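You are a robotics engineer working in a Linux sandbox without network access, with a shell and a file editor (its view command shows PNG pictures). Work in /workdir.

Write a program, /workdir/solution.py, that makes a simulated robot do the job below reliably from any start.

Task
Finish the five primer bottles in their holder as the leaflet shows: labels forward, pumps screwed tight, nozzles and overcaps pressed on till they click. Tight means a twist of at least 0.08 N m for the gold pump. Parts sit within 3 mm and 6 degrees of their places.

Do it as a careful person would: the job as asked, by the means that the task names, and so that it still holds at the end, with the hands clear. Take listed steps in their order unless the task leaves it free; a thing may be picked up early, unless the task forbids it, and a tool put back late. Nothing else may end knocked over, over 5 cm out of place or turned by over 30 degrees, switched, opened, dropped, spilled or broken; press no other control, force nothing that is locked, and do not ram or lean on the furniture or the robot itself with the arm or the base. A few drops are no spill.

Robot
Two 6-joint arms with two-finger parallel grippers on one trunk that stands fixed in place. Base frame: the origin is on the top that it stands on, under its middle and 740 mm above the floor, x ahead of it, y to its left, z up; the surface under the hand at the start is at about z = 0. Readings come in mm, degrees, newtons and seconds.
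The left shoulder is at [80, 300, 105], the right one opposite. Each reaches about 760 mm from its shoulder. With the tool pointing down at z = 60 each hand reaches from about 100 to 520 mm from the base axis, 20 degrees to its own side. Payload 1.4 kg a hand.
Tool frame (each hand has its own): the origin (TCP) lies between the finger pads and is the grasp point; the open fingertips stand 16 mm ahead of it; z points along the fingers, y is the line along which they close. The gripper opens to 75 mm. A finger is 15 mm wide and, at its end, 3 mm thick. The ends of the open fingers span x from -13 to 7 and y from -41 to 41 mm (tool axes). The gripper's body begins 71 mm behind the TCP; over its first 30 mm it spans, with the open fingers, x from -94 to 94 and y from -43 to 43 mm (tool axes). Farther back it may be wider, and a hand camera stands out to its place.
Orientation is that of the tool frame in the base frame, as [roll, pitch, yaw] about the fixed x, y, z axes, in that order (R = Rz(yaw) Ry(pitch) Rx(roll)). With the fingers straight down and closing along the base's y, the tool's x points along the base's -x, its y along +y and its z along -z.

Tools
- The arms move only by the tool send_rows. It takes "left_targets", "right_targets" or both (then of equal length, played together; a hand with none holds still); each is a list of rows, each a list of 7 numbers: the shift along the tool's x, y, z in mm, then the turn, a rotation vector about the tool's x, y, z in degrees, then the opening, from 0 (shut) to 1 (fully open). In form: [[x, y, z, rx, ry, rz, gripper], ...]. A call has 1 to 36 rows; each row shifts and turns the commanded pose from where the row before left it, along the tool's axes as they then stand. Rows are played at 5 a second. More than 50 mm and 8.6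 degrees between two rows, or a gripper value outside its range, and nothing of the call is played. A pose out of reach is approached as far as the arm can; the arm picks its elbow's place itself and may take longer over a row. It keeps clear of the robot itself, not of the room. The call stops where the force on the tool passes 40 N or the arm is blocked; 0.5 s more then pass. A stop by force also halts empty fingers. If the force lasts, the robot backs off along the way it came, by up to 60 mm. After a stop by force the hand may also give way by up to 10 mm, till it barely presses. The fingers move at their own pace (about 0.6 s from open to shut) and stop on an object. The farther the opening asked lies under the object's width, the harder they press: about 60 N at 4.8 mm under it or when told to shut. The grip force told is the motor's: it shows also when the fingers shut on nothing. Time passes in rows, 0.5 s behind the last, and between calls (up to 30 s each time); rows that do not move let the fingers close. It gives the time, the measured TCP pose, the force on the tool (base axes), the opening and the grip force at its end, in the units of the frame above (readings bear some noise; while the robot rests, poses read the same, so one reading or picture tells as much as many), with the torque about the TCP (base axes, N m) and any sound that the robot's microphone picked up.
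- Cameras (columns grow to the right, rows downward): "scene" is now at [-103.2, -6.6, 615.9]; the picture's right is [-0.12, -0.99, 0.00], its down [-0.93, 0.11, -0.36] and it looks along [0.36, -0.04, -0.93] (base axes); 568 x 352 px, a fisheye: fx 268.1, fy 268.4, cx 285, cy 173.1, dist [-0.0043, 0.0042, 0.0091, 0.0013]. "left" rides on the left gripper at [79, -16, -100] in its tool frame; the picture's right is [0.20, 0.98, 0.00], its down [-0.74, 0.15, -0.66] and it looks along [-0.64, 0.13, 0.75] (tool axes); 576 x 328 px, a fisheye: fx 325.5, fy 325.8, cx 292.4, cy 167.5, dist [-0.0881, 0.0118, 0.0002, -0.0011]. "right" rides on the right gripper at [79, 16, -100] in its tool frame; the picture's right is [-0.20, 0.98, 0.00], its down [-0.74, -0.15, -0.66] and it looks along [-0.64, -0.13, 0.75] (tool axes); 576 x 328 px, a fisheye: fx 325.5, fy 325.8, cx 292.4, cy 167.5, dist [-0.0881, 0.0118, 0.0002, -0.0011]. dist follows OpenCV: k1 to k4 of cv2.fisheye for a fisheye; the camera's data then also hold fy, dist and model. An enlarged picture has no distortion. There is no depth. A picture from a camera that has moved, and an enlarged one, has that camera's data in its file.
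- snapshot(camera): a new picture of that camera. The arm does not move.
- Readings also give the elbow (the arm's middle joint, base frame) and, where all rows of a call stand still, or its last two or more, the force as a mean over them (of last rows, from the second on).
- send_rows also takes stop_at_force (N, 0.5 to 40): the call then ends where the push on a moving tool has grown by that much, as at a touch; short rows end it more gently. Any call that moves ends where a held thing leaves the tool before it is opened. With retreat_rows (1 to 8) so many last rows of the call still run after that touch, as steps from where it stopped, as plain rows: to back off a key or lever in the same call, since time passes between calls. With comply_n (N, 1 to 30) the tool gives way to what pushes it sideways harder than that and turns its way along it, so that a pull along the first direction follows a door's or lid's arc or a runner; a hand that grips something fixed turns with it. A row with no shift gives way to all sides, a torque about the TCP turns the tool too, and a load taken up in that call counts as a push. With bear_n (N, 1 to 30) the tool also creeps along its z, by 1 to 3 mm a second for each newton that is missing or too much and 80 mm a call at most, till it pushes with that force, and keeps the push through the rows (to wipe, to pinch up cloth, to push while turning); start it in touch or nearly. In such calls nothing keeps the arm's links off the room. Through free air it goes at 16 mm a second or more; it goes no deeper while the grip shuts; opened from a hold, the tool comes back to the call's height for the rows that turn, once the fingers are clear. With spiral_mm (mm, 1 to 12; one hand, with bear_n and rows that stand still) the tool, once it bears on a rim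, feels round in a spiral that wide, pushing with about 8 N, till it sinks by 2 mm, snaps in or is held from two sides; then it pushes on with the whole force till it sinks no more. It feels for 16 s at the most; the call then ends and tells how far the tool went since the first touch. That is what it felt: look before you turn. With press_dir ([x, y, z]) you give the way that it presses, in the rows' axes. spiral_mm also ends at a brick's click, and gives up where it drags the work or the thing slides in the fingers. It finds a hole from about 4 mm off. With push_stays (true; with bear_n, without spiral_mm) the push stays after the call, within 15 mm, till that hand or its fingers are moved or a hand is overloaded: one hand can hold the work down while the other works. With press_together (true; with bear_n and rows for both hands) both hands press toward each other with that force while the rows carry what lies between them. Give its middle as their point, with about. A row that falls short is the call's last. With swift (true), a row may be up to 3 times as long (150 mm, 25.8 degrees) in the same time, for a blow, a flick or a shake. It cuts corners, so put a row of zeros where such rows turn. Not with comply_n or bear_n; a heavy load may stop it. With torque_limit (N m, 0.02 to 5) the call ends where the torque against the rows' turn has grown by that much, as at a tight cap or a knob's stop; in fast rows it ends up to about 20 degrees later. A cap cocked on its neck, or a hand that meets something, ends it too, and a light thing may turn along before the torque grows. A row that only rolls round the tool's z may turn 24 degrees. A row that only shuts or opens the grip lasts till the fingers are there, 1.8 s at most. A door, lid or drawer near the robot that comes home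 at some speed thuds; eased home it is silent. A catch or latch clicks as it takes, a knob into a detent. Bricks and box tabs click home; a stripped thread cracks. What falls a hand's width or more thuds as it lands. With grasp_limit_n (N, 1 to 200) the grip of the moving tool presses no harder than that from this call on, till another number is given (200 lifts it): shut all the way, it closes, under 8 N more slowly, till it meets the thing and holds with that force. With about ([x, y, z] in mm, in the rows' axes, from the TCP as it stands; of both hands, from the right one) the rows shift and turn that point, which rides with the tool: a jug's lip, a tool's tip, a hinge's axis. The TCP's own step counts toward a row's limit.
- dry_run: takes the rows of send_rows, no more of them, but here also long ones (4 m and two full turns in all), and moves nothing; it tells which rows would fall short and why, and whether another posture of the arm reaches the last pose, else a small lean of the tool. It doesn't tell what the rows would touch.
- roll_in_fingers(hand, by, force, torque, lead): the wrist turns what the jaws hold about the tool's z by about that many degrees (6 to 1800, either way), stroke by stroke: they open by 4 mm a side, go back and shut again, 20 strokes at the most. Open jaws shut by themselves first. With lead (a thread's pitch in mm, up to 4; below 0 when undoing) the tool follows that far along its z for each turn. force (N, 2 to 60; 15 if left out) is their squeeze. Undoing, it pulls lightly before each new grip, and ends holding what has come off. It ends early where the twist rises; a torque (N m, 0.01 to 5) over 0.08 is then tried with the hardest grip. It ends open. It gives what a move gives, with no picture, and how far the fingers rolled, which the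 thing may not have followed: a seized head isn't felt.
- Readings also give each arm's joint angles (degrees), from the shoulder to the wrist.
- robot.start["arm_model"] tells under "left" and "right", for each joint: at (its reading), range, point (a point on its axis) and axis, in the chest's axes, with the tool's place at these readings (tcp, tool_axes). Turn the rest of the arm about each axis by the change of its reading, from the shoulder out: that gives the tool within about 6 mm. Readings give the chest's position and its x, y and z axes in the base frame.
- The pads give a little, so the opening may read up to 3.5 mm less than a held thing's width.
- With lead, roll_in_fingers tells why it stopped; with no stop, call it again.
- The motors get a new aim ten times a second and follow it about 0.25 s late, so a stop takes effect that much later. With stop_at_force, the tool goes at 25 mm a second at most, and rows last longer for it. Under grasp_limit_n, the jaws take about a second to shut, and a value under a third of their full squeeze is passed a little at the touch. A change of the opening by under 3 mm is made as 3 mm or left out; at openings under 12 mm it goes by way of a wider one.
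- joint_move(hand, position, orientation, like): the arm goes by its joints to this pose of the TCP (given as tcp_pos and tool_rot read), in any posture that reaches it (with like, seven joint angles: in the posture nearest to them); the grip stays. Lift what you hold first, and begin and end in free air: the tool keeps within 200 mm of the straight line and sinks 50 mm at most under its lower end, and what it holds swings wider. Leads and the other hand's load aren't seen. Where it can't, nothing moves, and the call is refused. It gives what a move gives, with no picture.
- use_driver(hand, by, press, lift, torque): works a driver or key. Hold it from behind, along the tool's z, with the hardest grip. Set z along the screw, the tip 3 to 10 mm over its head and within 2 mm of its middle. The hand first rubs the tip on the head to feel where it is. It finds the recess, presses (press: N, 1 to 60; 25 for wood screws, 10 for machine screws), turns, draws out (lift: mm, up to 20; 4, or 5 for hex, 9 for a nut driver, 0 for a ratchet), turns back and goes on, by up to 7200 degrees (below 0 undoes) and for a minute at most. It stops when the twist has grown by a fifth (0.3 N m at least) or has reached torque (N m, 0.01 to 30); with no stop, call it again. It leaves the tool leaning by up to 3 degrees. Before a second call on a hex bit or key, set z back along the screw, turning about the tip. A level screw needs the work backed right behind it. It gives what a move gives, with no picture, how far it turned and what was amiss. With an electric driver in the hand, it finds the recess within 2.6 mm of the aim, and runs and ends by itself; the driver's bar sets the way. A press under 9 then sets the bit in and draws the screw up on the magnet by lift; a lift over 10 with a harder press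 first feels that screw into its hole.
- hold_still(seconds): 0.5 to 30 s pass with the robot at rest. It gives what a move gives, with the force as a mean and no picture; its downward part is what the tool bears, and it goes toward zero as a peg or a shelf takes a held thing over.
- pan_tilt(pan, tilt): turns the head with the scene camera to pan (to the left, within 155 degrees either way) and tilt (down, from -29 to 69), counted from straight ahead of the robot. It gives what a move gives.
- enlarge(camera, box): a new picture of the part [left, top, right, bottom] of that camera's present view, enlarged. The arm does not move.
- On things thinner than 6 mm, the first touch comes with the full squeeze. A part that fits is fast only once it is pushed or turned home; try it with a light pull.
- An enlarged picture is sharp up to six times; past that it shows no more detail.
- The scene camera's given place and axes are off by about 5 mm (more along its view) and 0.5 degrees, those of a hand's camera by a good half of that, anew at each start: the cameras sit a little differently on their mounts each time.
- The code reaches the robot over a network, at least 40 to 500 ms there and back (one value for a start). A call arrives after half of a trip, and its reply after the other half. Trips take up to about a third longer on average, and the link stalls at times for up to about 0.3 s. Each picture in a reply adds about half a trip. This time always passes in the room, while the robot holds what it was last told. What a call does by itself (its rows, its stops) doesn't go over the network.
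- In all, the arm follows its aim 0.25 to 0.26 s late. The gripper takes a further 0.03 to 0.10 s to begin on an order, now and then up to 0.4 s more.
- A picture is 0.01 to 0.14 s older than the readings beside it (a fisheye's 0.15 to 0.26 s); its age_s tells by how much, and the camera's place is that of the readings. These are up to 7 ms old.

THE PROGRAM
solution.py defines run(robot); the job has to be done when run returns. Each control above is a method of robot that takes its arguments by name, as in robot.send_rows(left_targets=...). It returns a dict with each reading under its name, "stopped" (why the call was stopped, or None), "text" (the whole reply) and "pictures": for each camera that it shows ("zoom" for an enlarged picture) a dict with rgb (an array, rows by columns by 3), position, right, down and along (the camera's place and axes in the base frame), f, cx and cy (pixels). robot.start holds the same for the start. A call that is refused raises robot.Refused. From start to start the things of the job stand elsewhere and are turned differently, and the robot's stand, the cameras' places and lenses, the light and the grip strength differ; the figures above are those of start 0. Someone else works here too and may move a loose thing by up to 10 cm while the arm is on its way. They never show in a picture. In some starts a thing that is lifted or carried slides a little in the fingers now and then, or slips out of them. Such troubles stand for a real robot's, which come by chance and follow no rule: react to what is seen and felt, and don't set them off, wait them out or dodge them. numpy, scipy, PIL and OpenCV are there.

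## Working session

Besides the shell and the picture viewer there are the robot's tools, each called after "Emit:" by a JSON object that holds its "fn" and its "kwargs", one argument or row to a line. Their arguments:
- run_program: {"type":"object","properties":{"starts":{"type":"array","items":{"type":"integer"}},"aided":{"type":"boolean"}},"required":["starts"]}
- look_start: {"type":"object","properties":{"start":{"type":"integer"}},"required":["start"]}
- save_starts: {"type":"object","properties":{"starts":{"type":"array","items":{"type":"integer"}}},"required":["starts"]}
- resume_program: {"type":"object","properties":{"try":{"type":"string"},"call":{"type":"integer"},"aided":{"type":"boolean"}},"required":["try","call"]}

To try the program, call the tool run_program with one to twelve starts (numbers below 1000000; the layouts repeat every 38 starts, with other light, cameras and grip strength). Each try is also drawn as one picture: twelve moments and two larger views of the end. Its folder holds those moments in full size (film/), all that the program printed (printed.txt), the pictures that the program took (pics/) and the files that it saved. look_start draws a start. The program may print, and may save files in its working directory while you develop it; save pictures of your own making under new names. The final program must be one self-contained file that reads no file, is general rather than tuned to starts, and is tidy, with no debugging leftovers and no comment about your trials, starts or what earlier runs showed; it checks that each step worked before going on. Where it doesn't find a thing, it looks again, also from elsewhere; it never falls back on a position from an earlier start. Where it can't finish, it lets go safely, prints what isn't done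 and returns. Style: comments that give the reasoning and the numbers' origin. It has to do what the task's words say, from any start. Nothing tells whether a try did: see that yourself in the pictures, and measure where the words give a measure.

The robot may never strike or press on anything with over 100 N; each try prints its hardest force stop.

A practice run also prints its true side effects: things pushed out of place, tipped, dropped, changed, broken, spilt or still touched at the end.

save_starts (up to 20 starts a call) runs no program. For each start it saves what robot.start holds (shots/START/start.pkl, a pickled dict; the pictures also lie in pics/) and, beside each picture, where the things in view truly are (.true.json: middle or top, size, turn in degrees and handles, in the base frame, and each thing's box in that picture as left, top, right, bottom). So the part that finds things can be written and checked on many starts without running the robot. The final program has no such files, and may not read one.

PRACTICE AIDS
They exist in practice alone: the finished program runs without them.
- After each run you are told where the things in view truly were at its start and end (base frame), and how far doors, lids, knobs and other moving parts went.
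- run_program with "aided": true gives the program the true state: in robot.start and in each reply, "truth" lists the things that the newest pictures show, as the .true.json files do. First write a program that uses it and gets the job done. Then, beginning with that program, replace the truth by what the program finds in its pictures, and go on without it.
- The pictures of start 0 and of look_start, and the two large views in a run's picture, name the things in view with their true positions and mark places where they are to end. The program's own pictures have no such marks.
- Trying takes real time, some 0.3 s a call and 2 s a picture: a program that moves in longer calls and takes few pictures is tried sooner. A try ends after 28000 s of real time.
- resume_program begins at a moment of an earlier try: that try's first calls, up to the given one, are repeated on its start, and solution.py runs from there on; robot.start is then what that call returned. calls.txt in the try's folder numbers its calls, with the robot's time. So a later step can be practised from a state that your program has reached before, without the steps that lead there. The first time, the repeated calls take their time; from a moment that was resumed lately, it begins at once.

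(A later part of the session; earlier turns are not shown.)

```bash
cd /workdir/dev; cat src/p7* src/p8*
```

```text
# ======================================================================================
# Finding the bench's fittings
# ======================================================================================

def slab(xs, ys, zs):
    return box(xs, ys, zs, "other", traced=False)


# What else is there, with a little to spare: these count from the holder's middle ...
FITTINGS = [[slab((-90, 165), (-720, -495), (0, 75)), slab((110, 420), (-900, -495), (0, 350))],  # tester stand
            [slab((425, 600), (-900, 700), (0, 900))], [slab((-600, 600), (620, 800), (0, 900))]]  # wall, shelves
# ... and these from the base: the head's pole and the arms' feet.
SHAPES["pole"] = [lathe([(53, 0), (53, 14)], "robot"),
                  Piece([(x + dx, y, z) for x, z in ((5, 0), (-185, 600)) for dx in (-42, 42) for y in (-38, 38)], "robot")]
SHAPES["foot"] = [slab((-37, 36), (-101, 101), (0, 8))]
# The leaflet is a board that leans back by 30 degrees; its frame lies in the middle of its foot.
SHAPES["leaflet"] = [
    Piece(apply(turn("y", 30), list(itertools.product((0, 4), (-210, 210), (0, 335)))), "white"),
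    Piece([(x, y, z) for x, z in ((6, 0), (175, 0), (171, 288)) for y in (-208, 208)], "other", traced=False)]


def top_view(views, colours, xs, ys, z):
    """How much each point of a grid at that height has one of these colours, in the view that says most."""
    points = np.stack([*np.meshgrid(xs, ys, indexing="ij"), np.full((len(xs), len(ys)), z)], -1)
    result = np.zeros(points.shape[:2], np.float32)
    for view in views:
        pixels = view.project(points)
        result = np.maximum(result, view.shows(pixels) * sum(sample(view.likeness(c), pixels) for c in colours))
    return result


def find_holder(views):
    """The holder is the slate bar of its size with none of that colour round it."""
    xs, ys = np.arange(120, 520, 2.0), np.arange(-560, 620, 2.0)
    dark = top_view(views, ("slate", "black"), xs, ys, HOLDER_TOP - 3)
    inside, around = (cv2.boxFilter(dark, -1, size, normalize=False, borderType=cv2.BORDER_CONSTANT)
                      for size in ((151, 33), (171, 53)))
    i, j = np.unravel_index((2 * inside - around).argmax(), dark.shape)
    return Thing("holder", shift(xs[i], ys[j]))


def find_leaflet(views, holder):
    """Its foot is the place behind the holder where the bench turns white over the board's width."""
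    xs, ys = holder.pose[0, 3] + np.arange(150, 330, 2.0), holder.pose[1, 3] + np.arange(-400, 500, 2.0)
    white = cv2.boxFilter(top_view(views, ("white",), xs, ys, 0), -1, (210, 7), borderType=cv2.BORDER_CONSTANT)
    rise = white[8:] - white[:-8]
    i, j = np.unravel_index(rise.argmax(), rise.shape)
    leaflet = Thing("leaflet", shift(xs[i + 4], ys[j]))
    leaflet.pose = Fit(views, leaflet, [], (5, 8, 0.01, 0.01, 0.5, 3), reach=14, pivot=leaflet.pose[:3, 3]).pose
    return leaflet


# ======================================================================================
# Finding the parts
# ======================================================================================

# The patch by which a part is first noticed: its colour, its size and its height in the part.
PATCHES = {colour: (colour, 42.0, 36.0) for colour in COLOURS}
PATCHES.update(pump=("gold", 24.0, 63.0), nozzle=("white", 16.0, 7.0), overcap=("dark", 28.0, 15.0))
KINDS = {**dict.fromkeys(COLOURS, 1), "pump": 5, "nozzle": 5, "overcap": 5}
BENCH_FRONT = -40.0


def patch_map(view, kind):
    colour = PATCHES[kind][0]
    return np.clip(view.likeness(colour) / 1.5 - 1.5, 0, 1) if colour == "dark" else view.likeness(colour)


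def patches(view, kind):
    """Pixels at which the view has a patch of that kind's colour and size."""
    size = PATCHES[kind][1] * view.scale(view.on_level(view.size / 2, 0))
    skip = max(int(size / 12), 1)
    image = cv2.blur(patch_map(view, kind), (skip, skip))[::skip, ::skip]
    inner, outer = (cv2.GaussianBlur(image, (0, 0), share * size / skip) for share in (0.22, 0.7))
    standing_out = inner - 0.8 * outer
    peaks = (standing_out == cv2.dilate(standing_out, np.ones((7, 7)))) & (standing_out > 0.15)
    return np.argwhere(peaks)[:, ::-1] * float(skip)


def in_sight(eye, points, things):
    """Which of these points none of the things hides from eye."""
    reach, free = norm(points - eye, axis=1), np.ones(len(points), bool)
    for _, _, hits in first_hits(eye, unit(points - eye), things):
        free &= hits > reach
    return free


def unhidden(view, points, others):
    """Which of these points the view shows."""
    in_field = view.shows(view.project(points)) & (view.depth(points) > 20)
    return in_field & in_sight(view.eye, points, others + view.robot_parts)


def quality_of(view, part, fit, others):
    """From 0 to 1: how well outline and colour agree with the part, and how much of it shows."""
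    whole = Outline(view, part, [], free=True)
    showing = fit.seen * whole.total / max(len(whole.points), 1)
    main = part.pieces[0]
    inside = apply(part.pose, main.middle + np.vstack([(main.corners[::3] - main.middle) * k for k in (0.4, 0.75)]))
    inside = inside[unhidden(view, inside, others)]
    filled = sample(patch_map(view, part.kind), view.project(inside)).mean() if len(inside) else 0.0
    score = fit.score
    if part.kind == "nozzle" and score > 0.4:  # its shaded side is as bright as the wood, so go by colour
        contrast = Outline(view, part, others).contrast(np.zeros((1, 1, 2)), 2 * view.scale(part.middle))
        score = np.clip(contrast / 0.6, 0, 1).sum() / max(len(contrast), 1)
    return score * min(showing + 0.25, 1) * min(filled / 0.45, 1)


def rest_poses(kind, odd):
    """The ways in which such a part rests, with its patch over the origin: the usual or the odd ones."""
    to_patch = shift(z=-PATCHES[kind][2])
    radius = SHAPES[kind][0].half[0]

    def lying(height, tilt, spins=(0,)):
        return [shift(z=height) @ turn("z", yaw) @ turn("y", tilt) @ turn("z", spin) @ to_patch
                for yaw in range(0, 360 if kind in COLOURS + ("pump",) else 180, 10) for spin in spins]

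    if kind == "pump":  # an odd one leans on the holder or lies on it
        return lying(13, 110) + lying(21, 128) + lying(radius + HOLDER_TOP, 90) if odd else lying(radius, 90)
    if odd:
        return lying(radius, 90, (0, 90) if kind in COLOURS else (0,))
    return list(turn("z", np.arange(0, 180 if kind in COLOURS else 1, 12)))


def match(view, kind, pixel, others, odd):
    """The part of that kind that best explains the patch at pixel, with its quality; or None."""
    guesses = []
    for pose in rest_poses(kind, odd):
        height = apply(pose, (0, 0, PATCHES[kind][2]))[2]
        patch = view.on_level(pixel, height)
        guess = Thing(kind, shift(*patch[:2]) @ pose)
        if min(other.distance(patch) for other in others) > 0 or odd:
            score, pixels = best_shift(view, guess, others, 0.25 * PATCHES[kind][1] * view.scale(patch))
            guesses.append((score, guess.at(shift(*view.on_level(pixel + pixels, height) - patch) @ guess.pose)))
    best = None
    for score, guess in sorted(guesses, key=lambda each: -each[0])[:3]:
        if score > 0.15:
            tilt = 6.0 if odd and kind == "pump" else 0.3
            fit = Fit([view], guess, others, (4, 4, 0.3, tilt, tilt, 8), reach=5)
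            part = guess.at(fit.pose)
            part.quality = quality_of(view, part, fit, others)
            if best is None or part.quality > best.quality:
                best = part
    return best


def overlap(a, b):
    """Whether two things reach into each other by more than measuring can explain."""
    def cores(thing):
        return apply(thing.pose, np.vstack([piece.middle + (piece.corners[::5] - piece.middle) * k
                                            for piece in thing.pieces for k in (0, 0.5)]))
    return a.distance(cores(b)).min() < -1.5 or b.distance(cores(a)).min() < -1.5


def unexplained(view, kind, pixel, others, odd):
    """Whether a patch lies over the bench and belongs to none of the others."""
    height = 40.0 if odd else 13.0 if kind == "pump" else PATCHES[kind][2]
    patch, bench = view.on_level(pixel[None], height), view.on_level(pixel[None], 0.0)
    return (patch[0, 0] > BENCH_FRONT and unhidden(view, patch, others)[0]
            and unhidden(view, bench, [other for other in others if other.kind == kind])[0])


def find_parts(views, wanted, known, odd=False):
    """The parts that the views show besides the known things; wanted tells how many of each kind are sought."""
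    sought = [(view, kind, pixel) for kind, count in wanted.items() if count > 0
              for view in views for pixel in patches(view, kind)]
    parts = []
    for least in (0.82, 0.65):  # the sure ones first, as they may hide some of the others
        others = known + parts
        matches = [match(view, kind, pixel, others, odd) for view, kind, pixel in sought
                   if sum(part.kind == kind for part in parts) < wanted[kind]
                   and unexplained(view, kind, pixel, others, odd)]
        for part in sorted(filter(None, matches), key=lambda each: -each.quality):
            trace("match", part)
            if (part.quality > least and sum(other.kind == part.kind for other in parts) < wanted[part.kind]
                    and not any(overlap(part, other) for other in parts + [k for k in known if k.kind in KINDS])):
                parts.append(part)
    return parts


def head_views(rig, holder):
    """The head camera's enlarged views of all the bench on which parts may lie."""
    views = []
    for y in holder.pose[1, 3] + np.array([410, 150, -110, -370]):
        rig.turn_head(0.8 * heading((380, y)), 56)
        views += [rig.look(None, ring(195, 20, x, y, n=8)) for x in (140, 460)]
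    return views


class Search:
    """Keeps the odds that a missing part lies at each place, and takes a hand's camera where they are best."""

    def __init__(self, rig, holder):
        self.rig, self.dice = rig, np.random.default_rng(2)
        xs, ys = np.arange(0, 421 + holder.pose[0, 3] - 20, 20.0), holder.pose[1, 3] + np.arange(-480, 581, 20.0)
        cells = np.array([(x, y, 10.0) for x in xs for y in ys])
        bodies = rig.things + [arm.body()[1] for arm in rig.arms]
        self.cells = cells[gaps(cells[:, None], 0.0, bodies) > 5]
        self.odds = np.ones(len(self.cells))

    def shown(self, view):
        """A cell counts as shown if the bench is in plain view for 10 mm round it."""
        return np.all([unhidden(view, self.cells + offset, self.rig.things) for offset in ring(10, 0, n=4)], axis=0)

    def note(self, views):
        for view in views:
            self.odds[self.shown(view)] *= 0.03

    def look(self):
        count = 250
        targets = self.cells[self.dice.choice(len(self.cells), count, p=self.odds / self.odds.sum())]
        yaw, slant, distance = self.dice.uniform((-180, 0, 250), (180, 35, 380), (count, 3)).T
        sight = hand_pose(targets, yaw, slant)
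        eyes = targets - sight[:, :3, 2] * distance[:, None]
        options = []
        for arm in self.rig.arms:
            poses = hand_pose(eyes, yaw, slant - 27)  # at 27 degrees to the fingers the camera sees past their tips
            poses[:, :3, 3] -= poses[:, :3, :3] @ arm.mount[:3, 3]
            q = arm.inverse(poses)
            for k in np.flatnonzero(arm.room(q) > 3)[:25]:
                if lowest(arm, q[k]) > OVER_PARTS and clearance(arm, q[k:k + 1], FULL_OPENING)[0] > 30:
                    near = norm(self.cells - targets[k], axis=1) < 0.3 * distance[k]
                    free = in_sight(eyes[k], self.cells[near], self.rig.things + [arm.body()[1]])
                    options.append((self.odds[near][free].sum(), arm, q[k], ring(0.4 * distance[k], 10, *targets[k, :2])))
        for _, arm, q, field in sorted(options, key=lambda each: -each[0])[:6]:
            try:
                take_turn(arm)
                arm.opening = FULL_OPENING
                travel(arm, q)
            except Trouble:
                continue
            view = self.rig.look(arm, field)
            self.note([view])
            return [view]
        return []


def survey(rig, holder, wanted, former):
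    """Find the wanted loose parts afresh: with the head's camera, then with the hands' for the rest.

    former tells where they were before, if they have been found before; some may have fallen since.
    """
    for arm in rig.arms:
        park(arm)
    wanted, views = dict(wanted), head_views(rig, holder)

    def take_stock(views):
        for odd in (False, True):
            sought = {kind: count for kind, count in wanted.items() if kind == "pump" or former or not odd}
            for part in find_parts(views, sought, rig.things, odd):
                rig.things.append(part)
                wanted[part.kind] -= 1

    take_stock(views)
    search = Search(rig, holder)
    search.note(views)
    for part in former:
        if not any(other.kind == part.kind and norm(other.middle - part.middle) < 15 for other in rig.things):
            search.odds[norm(search.cells[:, :2] - part.middle[:2], axis=1) < 45] *= 10
    for _ in range(12):
        if any(wanted.values()):
            take_stock(search.look())


# ======================================================================================
# Choosing how to take a part and where to put it
# ======================================================================================

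class Grip:
    """One way of holding a kind of part."""

    def __init__(self, width, height, depth, squeeze):
        self.width = width      # across the place where it is held
        self.height = height    # of that place over the part's lower end
        self.depth = depth      # of that place along the tool's z; the fingertips end at 16
        self.squeeze = squeeze  # the pads' friction is about 0.7, so they pass on 1.4 times this
        self.opening = width + 11


# A part is fitted with its first grip. The others are for moving a pump whose collar is hemmed
# in, by its body or tube, and for turning over a nozzle that is upside down, by its rim.
GRIPS = {colour: [Grip(34.0, 47.0, 5.0, 30.0)] for colour in COLOURS}
GRIPS["pump"] = [Grip(25.0, 61.0, 8.5, 30.0), Grip(9.2, 43.0, 11.0, 20.0),
                 Grip(3.6, 24.0, 11.0, 20.0), Grip(3.6, 8.0, 11.0, 20.0)]
GRIPS["nozzle"] = [Grip(15.9, 8.0, 10.0, 25.0), Grip(15.9, 4.5, 11.5, 25.0)]
GRIPS["overcap"] = [Grip(25.4, 19.0, 8.0, 20.0)]
# How far each part goes straight down from where it first meets what takes it.
STROKES = {**dict.fromkeys(COLOURS, HOLDER_TOP - POCKET_FLOOR), "pump": 60.1, "nozzle": 8.2, "overcap": 22.8}
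HOVER = 52.0  # so far back along the fingers, their tips are clear of any part and the camera has it in view

# With that arm and grip, take part so that it has the pose hold in the tool's frame, and bring it to
# goal: its seat at pocket or, if that is None, another place on the bench.
Move = collections.namedtuple("Move", "score arm part grip hold goal pocket")


def stands(part):
    return abs(part.axis[2]) > 0.8


def drawn_back(T, distance):
    return T @ shift(z=-distance)


def hand_gaps(arm, poses, opening, thing):
    balls = hand_balls(arm.side, opening)
    return gaps(apply(poses, balls[:, :3]), balls[:, 3], [thing])


def rate(arm, stations, opening, without=(), carried=()):
    """How good each way of the tool is; stations holds a stack of poses for each stage of these ways.

    The score is about the least room on the way, in mm or in degrees of a joint, and 12 at the
    most. Below 0 the way won't do.
    """
    q = arm.inverse(np.array(stations))
    room = arm.room(q).min(0)
    gap = np.where(room > 2, FAR, -99.0)
    for stage in q:
        alive = gap > -3
        if alive.any():
            gap[alive] = np.minimum(gap[alive], clearance(arm, stage[alive], opening, carried, without))
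    return np.minimum(np.minimum(gap - 1.5, room + 2), 9.0) + np.minimum(gap, 15) / 8 + np.minimum(room, 20) / 18 - 0.2


def rate_grasps(arm, part, grip, poses, without=()):
    """The hand comes along its fingers, and lifts straight up."""
    stations = [poses, drawn_back(poses, 20), drawn_back(poses, HOVER), raised(poses, 30)]
    return rate(arm, stations, grip.opening, [part, *without])


def grasps(arm, part, grip, without=()):
    """The arm's possible grasps of the part, as lists of (score, hold) in which the part leans alike in the fingers."""
    if part.kind in COLOURS:
        spins = np.arange(0, 360, 90)
    else:
        spins = heading(part.pose[2, :3]) + np.arange(0, 360, 12)
    turns, leans = (each.ravel() for each in np.meshgrid(np.arange(len(spins)), np.arange(-180, 180, 7.5)))
    poses = drawn_back(part.pose @ hand_pose((0, 0, grip.height), spins[turns], leans), grip.depth)
    slant = np.degrees(np.arccos(np.clip(-poses[:, 2, 2], -1, 1)))
    bank = np.degrees(np.arcsin(np.clip(abs(poses[:, 2, 1]), 0, 1)))
    # Where the fingertips would come too near to what the part rests on, slide them up between the pads.
    tips = [(x, y * (grip.opening / 2 + 2.5), 16) for x in (FINGER_FRONT, FINGER[1, 1]) for y in (1, -1)]
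    ground = part.corners()[:, 2].min()
    lack = np.maximum((2.2 if ground < 4 else ground + 3.2) - apply(poses, tips)[..., 2].min(-1), 0)
    upward = UP - poses[:, :3, 1] * poses[:, 2:3, 1]
    poses[:, :3, 3] += upward * (lack / np.maximum(upward[:, 2], 0.1))[:, None]
    chosen = np.flatnonzero((slant < 54) & (bank < 40) & (lack < 3.6) & (arm.room(arm.inverse(poses)) > 2))
    if not len(chosen):
        return []
    poses = poses[chosen]
    fits = hand_gaps(arm, poses, grip.width, part) > -1.2
    for distance in (0, 12, 24, 38):
        fits &= hand_gaps(arm, drawn_back(poses, distance), grip.opening, part) > 2.5
    chosen, poses, groups = chosen[fits], poses[fits], collections.defaultdict(list)
    for k, pose, score in zip(chosen, poses, rate_grasps(arm, part, grip, poses, without)):
        if score > 0:
            awkward = 0.015 * slant[k] + 0.03 * bank[k] + 0.5 * GRIPS[part.kind].index(grip)
            groups[leans[k], turns[k] % 2 * (part.kind in COLOURS)].append(
                (score * (1 - awkward / 12), inv(pose) @ part.pose))
    return [sorted(group, key=lambda each: -each[0]) for group in groups.values()]


def ease(arms, part, without=()):
    """The score of the part's best grasp."""
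    return max((group[0][0] for arm in arms for grip in GRIPS[part.kind]
                for group in grasps(arm, part, grip, without)), default=0.0)


def jointly(*scores):
    """A move is as good as its worst stage; the others only tell equals apart."""
    return 0.9 * min(scores) + 0.1 * np.mean(scores)


def seatings(arm, part, hold, seat, base, without=()):
    """The poses that are as good as seat for the part, and the score of bringing it there, held so."""
    goals = seat @ turn("z", np.arange(0, 360, 180 if part.kind in COLOURS else 10))
    poses, stroke, grip = goals @ inv(hold), STROKES[part.kind], GRIPS[part.kind][0]
    stations = [raised(poses, height) for height in (0, stroke / 2 + 5, stroke + 14)]
    scores = rate(arm, stations, grip.opening, [part, *without] + [base] * (base.kind == "stack"))
    if part.kind != "pump":  # from right above the part hides its seat, and from the side that is out of the picture
        scores *= np.interp(angle_between((inv(hold) @ arm.mount)[:3, 3], UP), (7, 22, 78, 95), (0.7, 1, 1, 0.35))
    return goals, np.where(hand_gaps(arm, poses, grip.width, base) > 0.5, scores, -99)


def direct_moves(arms, part, seat, base, pocket, known, without=()):
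    """All moves that bring the part to its seat in one go; known keeps what has been worked out already."""
    moves, grip = [], GRIPS[part.kind][0]
    for arm in arms:
        if (arm, part) not in known:
            known[arm, part] = grasps(arm, part, grip, without)
        for group in known[arm, part]:
            hold = group[0][1]
            key = (arm, pocket, *np.round(hold[:3, 2], 2), round(abs(hold[1, 0])) * (part.kind in COLOURS))
            if key not in known:
                known[key] = seatings(arm, part, hold, seat, base, without)[1].max()
            moves += [Move(jointly(score, known[key]), arm, part, grip, hold, seat, pocket)
                      for score, hold in group if known[key] > 0]
    return moves


def free_spots(rig):
    """A few roomy places on the bench that both arms reach."""
    cells = np.array([(x, y, 12.0) for x in range(150, 451, 15) for y in range(-300, 301, 15)])
    room = np.min([thing.distance(cells) * (0.6 if thing.kind == "holder" else 1) for thing in rig.things], axis=0)
    worth, spots = np.minimum(room, 65) - 0.07 * norm(cells[:, :2] - (230, 0), axis=1), []
    while len(spots) < 7:
        spots.append(cells[worth.argmax()])
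        worth[norm(cells - spots[-1], axis=1) < 55] = -np.inf
    return np.array(spots)


def rests(arm, part, grip, hold, spots):
    """Poses in which the arm can put the part, held so, down at one of these spots: (score, pose)."""
    upright = np.degrees(np.arctan2(-hold[0, 2], -hold[2, 2]))  # the hand's lean at which it stands
    points, yaws, found = apply(hold, part.skin), np.tile(np.arange(0, 360, 20), len(spots)), []
    tipping = np.degrees(np.arctan2(part.pieces[0].half[0], part.local_middle[2]))
    for tilt in (90, -90) if part.kind == "pump" else (0, 90, -90):
        wanted = (upright + tilt + 180) % 360 - 180
        # Near the bench the hand cannot lean far; a part that is let go past its tipping point topples the rest.
        spare = min((90 - tipping if tilt else tipping) - 12, 30)
        for lean in {np.clip(wanted, -most, most) for most in (35, 54) if abs(wanted) < most + spare}:
            poses = hand_pose(np.zeros(3), yaws, np.full(len(yaws), lean))
            poses[:, :2, 3] = np.repeat(spots, 18, axis=0)[:, :2] - apply(poses @ hold, [part.local_middle])[:, 0, :2]
            poses[:, 2, 3] = -apply(poses[0], points)[:, 2].min()
            scores = rate(arm, [poses, raised(poses, 35)], grip.opening, [part], points)
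            scores *= (1 - 0.012 * abs(wanted - lean)) * (0.5 if tilt and part.kind != "pump" else 1)
            found += [(scores[k], poses[k] @ hold) for k in np.flatnonzero(scores > 0)]
    return found


def relay_moves(arms, part):
    """The best moves that put the part down at a free spot, from where it may be easier to take."""
    moves, spots = [], free_spots(arms[0].rig)
    for arm in arms:
        options = [(group, grip) for grip in GRIPS[part.kind] for group in grasps(arm, part, grip)]
        for group, grip in sorted(options, key=lambda option: -option[0][0][0])[:14 if part.kind == "pump" else 30]:
            for placing, pose in rests(arm, part, grip, group[0][1], spots):
                tool = pose @ inv(group[0][1])
                moves += [Move(jointly(score, placing), arm, part, grip, hold, tool @ hold, None)
                          for score, hold in group[:5]]
    return moves


def righting(arms, part, lying, known):
    """The score of the best move that would stand the part up if it lay so; known keeps what has been worked out."""
    best, grip = 0.0, GRIPS[part.kind][0]
    for arm in arms:
        for score, hold in (group[0] for group in grasps(arm, lying, grip, [part])):
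            key = (arm, "up", *np.round(hold[:3, 2], 2))
            if key not in known:
                placings = rests(arm, part, grip, hold, free_spots(arm.rig))
                known[key] = max((placing for placing, pose in placings if pose[2, 2] > 0.8), default=0.0)
            best = max(best, min(score, known[key]))
    return best


def come_to_rest(part, pose):
    """The part as it will stand or lie once it is let go in that pose."""
    axis = pose[:3, 2] * ((0, 0, 1) if abs(pose[2, 2]) > 0.7 else (1, 1, 0))
    resting = part.at(aligned(pose, axis, apply(pose, part.local_middle)))
    return resting.at(raised(resting.pose, -resting.corners()[:, 2].min()))
```

```bash
cd /workdir/dev; cat src/p9*
```

```text
# ======================================================================================
# Taking a part and putting it down
# ======================================================================================

def look_at(arm, point, radius=62.0):
    """A close view; a field of this size is still sharp, yet does not resolve the glossy rims."""
    return arm.rig.look(arm, around(point, radius))


def measure(view, thing, others, reach, spread, twists=(0.0,), pivot=None):
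    """A thing's pose in a view, if it lies within reach mm of where it was thought to be."""
    starts = (thing.pose, locate(view, thing, others, reach, twists))
    fit = max((Fit([view], thing, others, spread, reach=7, pivot=pivot, start=start) for start in starts),
              key=lambda each: each.score)
    trace("measure", view, thing, fit, others)
    if fit.score < 0.55 or fit.count < 25 or fit.seen < 0.2 * (thing.kind in KINDS):
        raise Trouble(f"the {thing.kind} is not where it should be")
    return fit.pose


def remeasure(view, part, others, reach):
    """Measure a loose part anew. The bench fixes its height and tilt."""
    twists = (0, -7, 7) if part.kind in COLOURS or not stands(part) else (0,)
    on_bench = part.corners()[:, 2].min() < 4 and not 0.1 < abs(part.axis[2]) < 0.99
    rest = (0.7, 0.4, 0.4) if on_bench else (3, 4, 4)
    part.pose = measure(view, part, others, reach, (reach, reach, *rest, 8), twists)


def inspect(arm, part):
    """Measure the part with the hand's camera, and also those that the fingers have to pass."""
    view = look_at(arm, part.middle, 74)
    remeasure(view, part, arm.rig.besides(part), 12.0)
    for other in arm.rig.besides(part):
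        if other.kind in KINDS and other.distance(apply(part.pose, part.skin)).min() < 35:
            with contextlib.suppress(Trouble):
                remeasure(view, other, arm.rig.besides(other), 4.0)


def slid_poses(view, part, others, axes, pivot):
    """The likeliest few poses of a part that may have slid and swung between the pads."""
    slides, found = np.array([(x, 0, z) for x in range(-16, 17) for z in range(-8, 23)]) @ axes.T, []
    for tilt in range(-48, 49, 4):
        guess = part.at(moved(part.pose, np.r_[0, 0, 0, tilt * axes[:, 1]], pivot))
        outline = Outline(view, guess, others, count=120, plain=True)
        if len(outline.points) > 10:
            scores = outline.agreement(view.project(outline.points[:, None] + slides) - outline.pixels[:, None])
            found.append((scores.max(), shift(*slides[scores.argmax()]) @ guess.pose))
    return [pose for _, pose in sorted(found, key=lambda each: -each[0])[:6]]


def measure_hold(arm, view):
    """Measure how the held part sits. The pads centre it and keep it square to them, but it may slide."""
    part, axes = arm.held, arm.pose[:3, :3]
    pivot, others = part.point(arm.grip.height), arm.rig.besides(part)

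    def fitted(pose, spread):
        return Fit([view], part.at(pose), others, spread, reach=7, axes=axes, pivot=pivot, plain=True)

    fit = fitted(part.pose, (1.5, 0.3, 1.5, 0.7, 3, 1.5))
    if fit.score < 0.9:
        # The wide search may find something by chance, so it has to match clearly better.
        fits = [fitted(pose, (2, 0.3, 2, 0.7, 4, 1.5)) for pose in slid_poses(view, part, others, axes, pivot)]
        fit = max([fit] + fits, key=lambda each: each.score - 0.06 * (each is not fit))
    trace("hold", view, part, fit, others)
    if fit.score < 0.65:
        raise Trouble(f"the {part.kind} is not in the fingers as it should be")
    part.pose, arm.hold = fit.pose, inv(arm.pose) @ fit.pose


def holds(arm, grip):
    """The pads give a little, so the opening reads up to 3.5 mm less than the part's width."""
    return max(grip.width - 4.5, 1.0) < arm.width < grip.width + 1.5


def vantage(move):
    """The tool's pose from which to measure the part: right before the grasp or, if it is hidden from there, swung round it."""
    arm, part, T = move.arm, move.part, move.part.pose @ inv(move.hold)
    poses = np.array([drawn_back(T @ turn("y", swing), HOVER + abs(swing)) for swing in (0, -20, 20, -40, 40, -60, 60)])
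    points, others = apply(part.pose, part.skin), arm.rig.besides(part)
    shown = np.array([in_sight((pose @ arm.mount)[:3, 3], points, others).mean() for pose in poses])
    shown[1:] *= rate(arm, [poses[1:]], move.grip.opening) > 3
    return poses[np.minimum(shown, 0.6).argmax()]


def approach(moves):
    """Bring the hand before the part for the first of these moves that the arm can make. Gives that, or None."""
    failed = collections.defaultdict(list)
    for move in moves:
        arm, T = move.arm, move.part.pose @ inv(move.hold)
        if len(failed[arm]) < 40 and not any(abs(arm.inverse(T) - q).max() < 7 for q in failed[arm]):
            take_turn(arm)
            arm.opening = move.grip.opening
            try:
                travel(arm, arm.inverse(vantage(move)), onward=[drawn_back(T, HOVER), drawn_back(T, -3)])
                return move
            except NoWay:
                failed[arm].append(arm.inverse(T))
    return None


def grasp(move):
    """Go in from before the part, and shut the fingers on it."""
    arm, part, grip = move.arm, move.part, move.grip
    T = part.pose @ inv(move.hold)
    if angle_between(arm.pose[:3, 2], T[:3, 2]) > 15:
        travel(arm, arm.inverse(drawn_back(T, HOVER)), margin=12.0)
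    steer(arm, drawn_back(T, 35), 1.5)
    steer(arm, T, 0.8)
    set_opening(arm, 0.0, grasp_limit_n=grip.squeeze)
    trace("gripped", arm)
    if not holds(arm, grip):
        raise Trouble(f"the fingers did not get hold of the {part.kind}")
    hold = inv(arm.pose) @ part.pose
    hold[1, 3] -= apply(hold, (0, 0, grip.height))[1]
    arm.held, arm.grip, arm.hold = part, grip, aligned(hold, hold[:3, 2] * (1, 0, 1), apply(hold, (0, 0, grip.height)))


def pick(move):
    arm, part = move.arm, move.part
    believed = part.middle
    inspect(arm, part)
    if norm(part.middle - believed) > 6:
        steer(arm, shift(*part.middle - believed) @ arm.pose, 3.0)
        inspect(arm, part)
    if rate_grasps(arm, part, move.grip, (part.pose @ inv(move.hold))[None])[0] < -1:
        raise Trouble(f"there is no room for the fingers at the {part.kind}")
    grasp(move)
    rise(arm, 30)
    measure_hold(arm, look_at(arm, part.middle))


def let_go(arm, height):
    """Open a little and draw back straight up."""
    opening, arm.held = min(arm.width + 12, FULL_OPENING), None
    set_opening(arm, opening)
    rise(arm, height)


def bring(arm, goals, height):
    """Carry the held part to that height over the first of these goals that the arm can get to."""
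    for goal in goals[:12]:
        T = goal @ inv(arm.hold)
        with contextlib.suppress(NoWay):
            travel(arm, reachable(arm, raised(T, height)), margin=15.0, onward=[raised(T, -3)])
            return goal
    raise Trouble(f"the {arm.held.kind} cannot be brought there as it is held")


def put_down(arm, wished=()):
    """Put the held part on the bench: in the wished pose if there is one, else wherever there is room."""
    part = arm.held
    others = sorted(rests(arm, part, arm.grip, arm.hold, free_spots(arm.rig)), key=lambda each: -each[0])
    T = bring(arm, [*wished, *(pose for _, pose in others)], 35) @ inv(arm.hold)
    measure_hold(arm, look_at(arm, part.middle))
    T = raised(T, max(-apply(T @ arm.hold, part.skin)[:, 2].min(), 2 - lowest(arm, arm.inverse(T))))
    steer(arm, raised(T, 5), 1.5)
    go_through(arm, line(arm.pose, raised(T, -1), 3.0))
    let_go(arm, 35)
    part.pose = come_to_rest(part, part.pose).pose


# ======================================================================================
# Fitting the parts
# ======================================================================================

# The height of each part's lower end over the bottle's, once it is home; measured in pictures.
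SEATS = {"pump": 9.2, "nozzle": 87.0, "overcap": 78.2}
PUMP_LOOSE, THREAD_PITCH = 15.7, 3.2  # an unscrewed pump rests on the thread, two turns higher


def stack_pieces(colour, count):
    """What shows of a bottle and the parts on it; count is 1 for the bare bottle."""
    body, neck, mouth, *labels = SHAPES[colour]
    collar, step, stem, _, _, nozzle, overcap = (
        piece.raised(height) for kind, height in SEATS.items() for piece in SHAPES[kind])
    return [body, *labels] + ([neck, mouth], [collar, step, stem], [collar, step, nozzle], [collar, overcap])[count - 1]


def carry_over(arm, base, seat):
    """Carry the held part to just above its seat on base. Gives the seat, turned as suits the arm best."""
    goals, scores = seatings(arm, arm.held, arm.hold, seat, base)
    order = np.argsort(-scores)
    return bring(arm, goals[order[scores[order] > -1]], STROKES[arm.held.kind] + 16)


class Fitting:
    """Brings a part to its seat on base, which is the holder or a bottle in it."""

    def __init__(self, arm, part, base, seat):
        self.arm, self.part, self.base, self.seat = arm, part, base, seat
        self.error = np.eye(4)  # by which base and seat seem to be displaced, to the arm as it now stands
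        self.stroke = STROKES[part.kind]

    def tool(self, height):
        """The tool's pose that holds the part so high over its seat."""
        return raised(self.error @ self.seat @ inv(self.arm.hold), height)

    def height(self):
        return self.part.pose[2, 3] - (self.error @ self.seat)[2, 3]

    def find_base(self, view, pivot):
        """Measure where base seems to be; if it shows too little, what is known so far has to do."""
        with contextlib.suppress(Trouble):
            seen = measure(view, self.base.at(self.error @ self.base.pose), self.arm.rig.besides(self.base),
                           4, (2, 2, 1, 0.3, 0.3, 0.7), pivot=pivot)
            self.error = seen @ inv(self.base.pose)

    def find_on_seat(self):
        """Measure the part, which is not held and should be on its seat; gives its twist from there."""
        pivot = self.part.point(GRIPS[self.part.kind][0].height)
        view = look_at(self.arm, pivot, 75)
        self.find_base(view, pivot)
        others = self.arm.rig.besides(self.part, self.base) + [self.base.at(self.error @ self.base.pose)]
        self.part.pose = measure(view, self.part.at(self.error @ self.seat), others, 8, (0.7, 0.7, 6, 2, 2, 3), pivot=pivot)
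        return twist_of(inv(self.error @ self.seat) @ self.part.pose)

    def line_up(self, look_height, height, lead=0.0):
        """Look from look_height, and then bring the part to that height, true to the axis at lead over its end.

        Part and base are measured in one picture, so that what is left of the arm's errors drops out.
        """
        arm, part, entry = self.arm, self.part, apply(self.seat, (0, 0, self.stroke))
        steer(arm, self.tool(look_height), 4.0)
        view = look_at(arm, (entry + part.middle) / 2, 55 + part.radius * 0.8)
        measure_hold(arm, view)
        self.find_base(view, entry)
        steer(arm, self.tool(height), 0.9 if part.kind == "pump" else 0.6, point=apply(arm.hold, (0, 0, lead)))

    def push(self, overshoot, force):
        """Aim at most so far past the seat, till the hand feels that force or a snap is heard.

        The arm gives by 1 to 3 mm for each newton, so the force grows gently.
        """
        arm, snaps, start = self.arm, self.arm.rig.snaps, self.height()
        heights = np.linspace(start, -overshoot, int((start + overshoot) / 3.5) + 2)[1:]
        for some in np.array_split(heights, max(len(heights) // 3, 1)):
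            reply = arm.rig.play({arm: aims_for(arm, [self.tool(height) for height in some])})
            felt = reply[arm.name + "_ft_force"][2]
            trace("push", some[-1], self.height(), felt, arm.rig.snaps - snaps)
            if arm.rig.snaps > snaps or reply["stopped"] or felt > force or self.height() < -8:
                break
        relax(arm)
        return arm.rig.snaps > snaps

    def insert(self):
        """Lower the held bottle or pump till it rests on its seat, and let go."""
        for _ in range(3):
            self.line_up(self.stroke + 13, self.stroke + 4)
            with contextlib.suppress(Blocked):
                if self.part.kind == "pump":  # the thin tube finds its way, but the collar has little play
                    self.line_up(20, 14, lead=52)
                self.push(6, 12)
                if abs(self.height()) < 4:
                    return let_go(self.arm, 30)
            relax(self.arm)
        raise Trouble(f"the {self.part.kind} does not go in")

    def press(self):
        """Press the held nozzle or overcap till it snaps on, which takes 10 to 13 N. Tells whether it did."""
        return self.push(90, 28)

    def press_on(self):
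        """Once the part may have entered it is raised but little, and let go in any case: it would take the bottle along."""
        self.line_up(self.stroke + 13, self.stroke + 4)
        try:
            for _ in range(2):
                if self.press():
                    return
                self.line_up(min(self.stroke, self.height() + 8) + 3, min(self.stroke, self.height() + 8) + 2)
            if not self.press():
                raise Trouble(f"the {self.part.kind} did not snap on")
        finally:
            let_go(self.arm, 25)


class Screwing:
    """Screws a pump down from above, stroke by stroke.

    The fingers stand 44 mm off the wrist's axis, so the whole arm has to go round with them.
    """

    FINGERTIPS = 67.0  # over the bottle's lower end: on the collar, loose or tight, and clear of the shoulder
    OPENING = 39.0

    def __init__(self, rig, stack, pump):
        self.rig, self.stack, self.pump = rig, stack, pump
        self.point = stack.point(self.FINGERTIPS)
        self.arm = self.first = self.span = None

    def pose(self, angle):
        """The tool's pose so far, clockwise, from where a stroke begins."""
        return hand_pose(self.point, self.first - angle, np.zeros_like(angle)) @ shift(z=-16)

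    def turned(self):
        return (self.first - heading(-self.arm.pose[:3, 0]) + 60) % 360 - 60

    def strokes(self):
        """The strokes for which there is room, as (arm, first heading, span); the long and roomy ones first."""
        self.first, runs = 0.0, []
        poses = self.pose(np.arange(0, 360, 5.0))
        for arm in self.rig.arms:
            scores = rate(arm, [poses, raised(poses, 8)], self.OPENING, [self.stack, self.pump])
            for first, count in itertools.product(range(0, 72, 2), range(7, 42, 4)):
                worst = scores[(first + np.arange(count)) % 72].min()
                if worst > 0:
                    runs.append((count + 2 * min(worst, 9) + 6 * (not arm.parked), arm, -5.0 * first, 5.0 * (count - 1)))
        return [run[1:] for run in sorted(runs, key=lambda run: -run[0])]

    def approach(self):
        for self.arm, self.first, self.span in self.strokes()[:60:3]:
            take_turn(self.arm)
            self.arm.opening = self.OPENING
            with contextlib.suppress(NoWay):
                travel(self.arm, reachable(self.arm, raised(self.pose(0), 42)), margin=15.0,
                       onward=self.pose(np.linspace(0, self.span + 3, 7)))
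                return
        raise Trouble("no hand has room to turn the pump")

    def swing(self, to, sink=0.0, **options):
        angles = np.linspace(self.turned(), to, int(abs(to - self.turned()) / 7.5) + 2)[1:]
        poses = [raised(self.pose(angle), -sink * (1 + angle / 360 * THREAD_PITCH / 2)) for angle in angles]
        self.arm.lead = np.zeros(6)  # it changes all along the stroke
        return self.rig.play({self.arm: aims_for(self.arm, poses)}, **options)["stopped"]

    def run(self):
        self.approach()
        arm = self.arm
        fitting = Fitting(arm, self.pump, self.stack, raised(self.stack.pose, SEATS["pump"]))
        fitting.find_base(look_at(arm, self.stack.point(60), 70), self.point)
        self.point = apply(fitting.error, self.point)
        steer(arm, arm.forward(reachable(arm, raised(self.pose(0), 25))), 1.5)
        # The twist passes 0.08 N m some 30 degrees before a hard stop. A stop at 0.3 N m is well
        # above the wrist's friction, and counts once a fresh grip meets it again at once.
        total, stops = 0.0, 0
        while stops < 2:
            if total > 1500:
                raise Trouble("the pump does not get tight")
            steer(arm, self.pose(0), 0.9)
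            set_opening(arm, 0.0, grasp_limit_n=35.0)
            if not holds(arm, GRIPS["pump"][0]):
                raise Trouble("the fingers did not get hold of the pump's collar")
            stopped = self.swing(self.span, sink=2.0, torque_limit=0.3)
            trace("stroke", self.turned(), stopped)
            if stopped and "torque" not in stopped:
                raise Trouble("the hand was stopped while it turned the pump")
            stops = 0 if not stopped else stops + 1 if self.turned() < 30 else 1
            total += max(self.turned(), 40)
            set_opening(arm, self.OPENING)
            find_aim(arm)
            if stops < 2 and self.swing(0.0):
                raise Trouble("the hand was stopped on its way back round the pump")
        rise(arm, 35)
        if total < 500 and fitting.find_on_seat()[2] > 2.5:  # it takes two turns from where it rests
            raise Trouble("the pump is stuck before it is down")
```

```bash
cd /workdir/dev; cat src/pa*
```

```text
# ======================================================================================
# The job
# ======================================================================================

STEPS = ("bottle", "pump", "nozzle", "overcap")  # the leaflet's order: all five of each in turn
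EASY, FAIR = 8.0, 4.5  # scores of moves that leave room for errors of some millimetres, and of about one


class Job:
    def __init__(self, robot):
        self.rig = Rig(robot)
        self.holder = None
        self.counts = [0] * 5     # how many parts are home at each pocket, from the left
        self.stacks = [None] * 5  # each bottle with these parts, as one thing
        self.doubtful = []        # pockets at which a part may have been left on its seat, but not home
        self.stale = True         # whether the loose parts have to be looked for
        self.setbacks = 0         # since the last part went home
        self.tried = []           # the tool's poses at the grasps that were tried since then

    # ---- what is where

    def kind_for(self, pocket):
        return STEPS[self.counts[pocket]] if self.counts[pocket] else COLOURS[pocket]

    def open_pockets(self):
        return [k for k, count in enumerate(self.counts) if count == min(self.counts)]

    def base(self, pocket):
        return self.stacks[pocket] or self.holder

    def floor(self, pocket):
        return self.holder.pose @ shift(0, PITCH * (2 - pocket), POCKET_FLOOR)

    def seat(self, pocket):
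        """Where the pocket's next part is to be let go."""
        return raised(self.floor(pocket), {**SEATS, "pump": PUMP_LOOSE}.get(self.kind_for(pocket), 0.0))

    def loose(self, *kinds):
        """The loose parts of these kinds (or of all), from the left."""
        parts = [thing for thing in self.rig.things if thing.kind in (kinds or KINDS)]
        return sorted(parts, key=lambda part: -part.middle[1])

    def record(self, pocket, part):
        """The part is home, and from now on one with its bottle."""
        self.counts[pocket] += 1
        stack = Thing("stack", self.floor(pocket), stack_pieces(COLOURS[pocket], self.counts[pocket]))
        self.rig.things = self.rig.besides(part, self.stacks[pocket]) + [stack]
        self.stacks[pocket], self.doubtful, self.setbacks, self.tried = stack, [], 0, []

    def prepare(self):
        """Find the fixed things, and calibrate both arms and all cameras on them."""
        rig = self.rig
        rig.play({arm: arm.aims_along([PARKED]) for arm in rig.arms})
        rig.turn_head(0, 58)
        view = rig.look(None, slab((200, 400), (-430, 530), (0,)).corners)
        self.holder = holder = find_holder([view])
        holder.pose = Fit([view], holder, [], (10, 10, 0.01, 0.01, 0.01, 3), reach=8).pose
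        rack = Thing("rack", holder.pose @ shift(60, -240))
        rig.things = [holder, rack, Thing("pole", np.eye(4)), *(Thing("foot", shift(*arm_base(side))) for side in (1, -1)),
                      *(Thing("other", holder.pose, pieces) for pieces in FITTINGS)]
        calibration = Calibration(rig, [holder, rack])
        for pan in (30, 0, -30):
            rig.turn_head(pan, 58)
            calibration.sight(None, rig.look(None, np.vstack([holder.corners(), rack.corners()])))
        rig.things.append(find_leaflet([view], holder))
        for arm in rig.arms:
            calibration.run(arm)
            park(arm)

    def take_stock(self):
        """Forget where the loose parts were, and find them afresh."""
        former = self.loose()
        self.rig.things = self.rig.besides(*former)
        wanted = collections.Counter(kind for pocket, colour in enumerate(COLOURS)
                                     for kind in (colour, *STEPS[1:])[self.counts[pocket]:])
        survey(self.rig, self.holder, wanted, former)
        self.stale = False
        trace("stock", self)

    # ---- choosing the next move

    @contextlib.contextmanager
    def holder_filled(self):
        """For planning: as if all bottles stood in the holder."""
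        things, stacks = self.rig.things, self.stacks
        self.stacks = [stack or Thing("stack", self.floor(k), SHAPES[COLOURS[k]]) for k, stack in enumerate(stacks)]
        self.rig.things = self.rig.besides(*stacks) + self.stacks
        try:
            yield
        finally:
            self.rig.things, self.stacks = things, stacks

    def wiser(self, moves):
        """These moves, with those marked down that are like one that has been tried in vain."""
        def times_tried(T):
            return sum(norm(T[:3, 3] - other[:3, 3]) < 25 and norm(twist_of(inv(T) @ other)[3:]) < 25 for other in self.tried)

        return [move._replace(score=move.score * 0.5 ** times_tried(move.part.pose @ inv(move.hold))) for move in moves]

    def direct(self, part, pocket, known, without=()):
        return self.wiser(direct_moves(self.rig.arms, part, self.seat(pocket), self.base(pocket), pocket, known, without))

    def relays(self, part, pockets=()):
        """Moves that put the part elsewhere, judged also by how well it can be fitted at pockets from there."""
        moves, verdicts, known = [], {}, {}
        for move in sorted(self.wiser(relay_moves(self.rig.arms, part)), key=lambda move: -move.score):
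            resting = come_to_rest(part, move.goal)
            way = resting.pose[:2, 0 if stands(resting) else 2] * (part.kind in COLOURS or not stands(resting))
            key = (*np.round(resting.middle / 30), *np.round(way * 2), round(resting.axis[2]))
            if key not in verdicts and len(verdicts) < 40 and sum(score > EASY for score in verdicts.values()) < 5:
                onward = [each.score for pocket in pockets for each in self.direct(resting, pocket, known, [part])]
                if part.kind != "pump" and not stands(resting):
                    onward.append(0.7 * righting(self.rig.arms, part, resting, known))
                verdicts[key] = max(onward, default=0.0) if pockets else ease(self.rig.arms, resting, [part])
            moves.append(move._replace(score=jointly(move.score, max(verdicts.get(key, 0.0), 0.5))))
        return moves

    def in_the_way(self):
        """Parts that lie on the holder, or so near to it that its bottles would hem them in."""
        for part in self.loose():
            gap = self.holder.pieces[0].distance(apply(inv(self.holder.pose), part.corners() * (1, 1, 0) + 5 * UP)).min()
            if gap < -2:
                yield part
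            elif gap < 80 and part.kind not in COLOURS and min(self.counts) == 0:
                with self.holder_filled():
                    later = ease(self.rig.arms, part)
                if later < FAIR and ease(self.rig.arms, part) > later + 1:
                    yield part

    def hindrances(self, part):
        """The loose parts without which this one would be easier to take."""
        near = sorted(self.loose(), key=lambda other: other.distance(apply(part.pose, part.skin)).min())
        near, before = [other for other in near if other is not part][:5], ease(self.rig.arms, part)
        for count in range(1, len(near) + 1):
            if before < FAIR and ease(self.rig.arms, part, near[:count]) > before + 2:
                return near[:count][::-1]
        return []

    def ways_to_free(self, part, moves):
        """Lists of moves: the fair ones among these, those that make room round the part, and the rest."""
        yield [move for move in moves if move.score >= FAIR]
        for other in self.hindrances(part):
            yield self.relays(other)
        yield [move for move in moves if move.score < FAIR]

    def options(self):
        """Lists of possible moves, those that are preferred first."""
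        for part in self.in_the_way():
            yield from self.ways_to_free(part, self.relays(part))
        pockets, known, moves = self.open_pockets(), {}, collections.defaultdict(list)
        # Parts from the left go to pockets on the left, so that mostly one arm reaches both.
        pairs = sorted((abs(rank - order) * (part.kind not in COLOURS), order, rank, part, pocket)
                       for order, pocket in enumerate(pockets)
                       for rank, part in enumerate(self.loose(self.kind_for(pocket))))
        for *_, part, pocket in pairs:
            direct = self.direct(part, pocket, known)
            yield [move for move in direct if move.score >= EASY]
            moves[part] += [move for move in direct if move.score < EASY]
        for part in moves:  # a second grasp has its risks, too
            relays = self.relays(part, [pocket for *_, other, pocket in pairs if other is part][:2])
            moves[part] += [move._replace(score=0.75 * move.score) for move in relays]
            yield [move for move in moves[part] if move.score >= FAIR]
        for part in moves:
            yield from self.ways_to_free(part, [move for move in moves[part] if move.score < FAIR])

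    def approach(self, moves):
        """The best of these moves that can be made, or None."""
        return approach(sorted(moves, key=lambda move: -move.score + 0.5 * move.arm.parked))

    # ---- doing it

    def find_on_seat(self, pocket):
        """Look from a few sides whether the pocket's next part sits on its seat, and if so, get it home."""
        part, base = Thing(self.kind_for(pocket), self.seat(pocket)), self.base(pocket)
        self.rig.things = [thing for thing in self.rig.things if thing.kind not in KINDS or not overlap(thing, part)] + [part]
        grip = GRIPS[part.kind][0]
        moves = [Move(score, arm, part, grip, hold, part.pose, pocket) for arm in self.rig.arms
                 for group in grasps(arm, part, grip) for score, hold in group if abs(hold[0, 2]) < 0.45]
        for _ in range(3):
            move = self.approach(moves)
            if move is None:
                break
            fitting = Fitting(move.arm, part, base, move.goal)
            try:
                fitting.find_on_seat()
            except Trouble:
                moves = [other for other in moves if angle_between(other.hold[1, :3], move.hold[1, :3]) > 50]
            else:
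                return self.finish(move, fitting)
        self.rig.things.remove(part)

    def finish(self, move, fitting):
        """See to it that a part that sits on its seat is home."""
        part, self.doubtful = move.part, [move.pocket]
        if part.kind in COLOURS:
            off = fitting.find_on_seat()
            trace("seated", off)
            if norm(off[:3]) > 3.5 or norm(off[3:]) > 5:
                self.doubtful = []
                raise Trouble(f"the {part.kind} bottle does not sit in its pocket")
        elif part.kind == "pump":
            Screwing(self.rig, fitting.base, part).run()
        else:
            was_down = fitting.height() < 1  # then it may have snapped on before
            grasp(move)
            snapped = fitting.press()
            let_go(move.arm, 25)
            if not snapped and not was_down:
                raise Trouble(f"the {part.kind} did not snap on")
        self.record(move.pocket, part)

    def step(self):
        """Get one part home, or at least nearer to that."""
        trace("step", self)
        if self.doubtful:
            return self.find_on_seat(self.doubtful.pop())
        if self.stale:
            self.take_stock()
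        move = next(filter(None, map(self.approach, self.options())), None)
        if move is None:
            self.doubtful = self.open_pockets()
            raise Trouble(f"no {STEPS[min(self.counts)]} can be taken")
        trace("move", self, move, move.pocket)
        self.tried.append(move.part.pose @ inv(move.hold))
        pick(move)
        if move.pocket is None:
            return put_down(move.arm, [move.goal])
        base = self.base(move.pocket)
        fitting = Fitting(move.arm, move.part, base, carry_over(move.arm, base, move.goal))
        self.doubtful = [move.pocket]
        if move.part.kind in ("nozzle", "overcap"):
            fitting.press_on()
            return self.record(move.pocket, move.part)
        fitting.insert()
        self.finish(move, fitting)

    def free_hands(self):
        """Put down what a hand still holds, and draw both arms back."""
        for arm in self.rig.arms:
            if not arm.parked:
                relax(arm)
                if arm.held and holds(arm, arm.grip):
                    self.doubtful = []
                    rise(arm, max(OVER_PARTS - arm.held.corners()[:, 2].min(), 5))
                    put_down(arm)
                else:
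                    let_go(arm, 30)
                park(arm)

    def run(self):
        self.prepare()
        self.work()

    def work(self):
        for _ in range(90):
            if min(self.counts) == len(STEPS) or self.setbacks > 4:
                break
            try:
                if self.stale:
                    self.free_hands()
                self.step()
            except Trouble as trouble:
                print(f"Trying again: {trouble}.")
                trace("trouble", self, trouble)
                self.setbacks += 1
                self.stale = True
        with contextlib.suppress(Trouble):
            self.free_hands()
        print(self.counts)


def run(robot):
    Job(robot).run()
```

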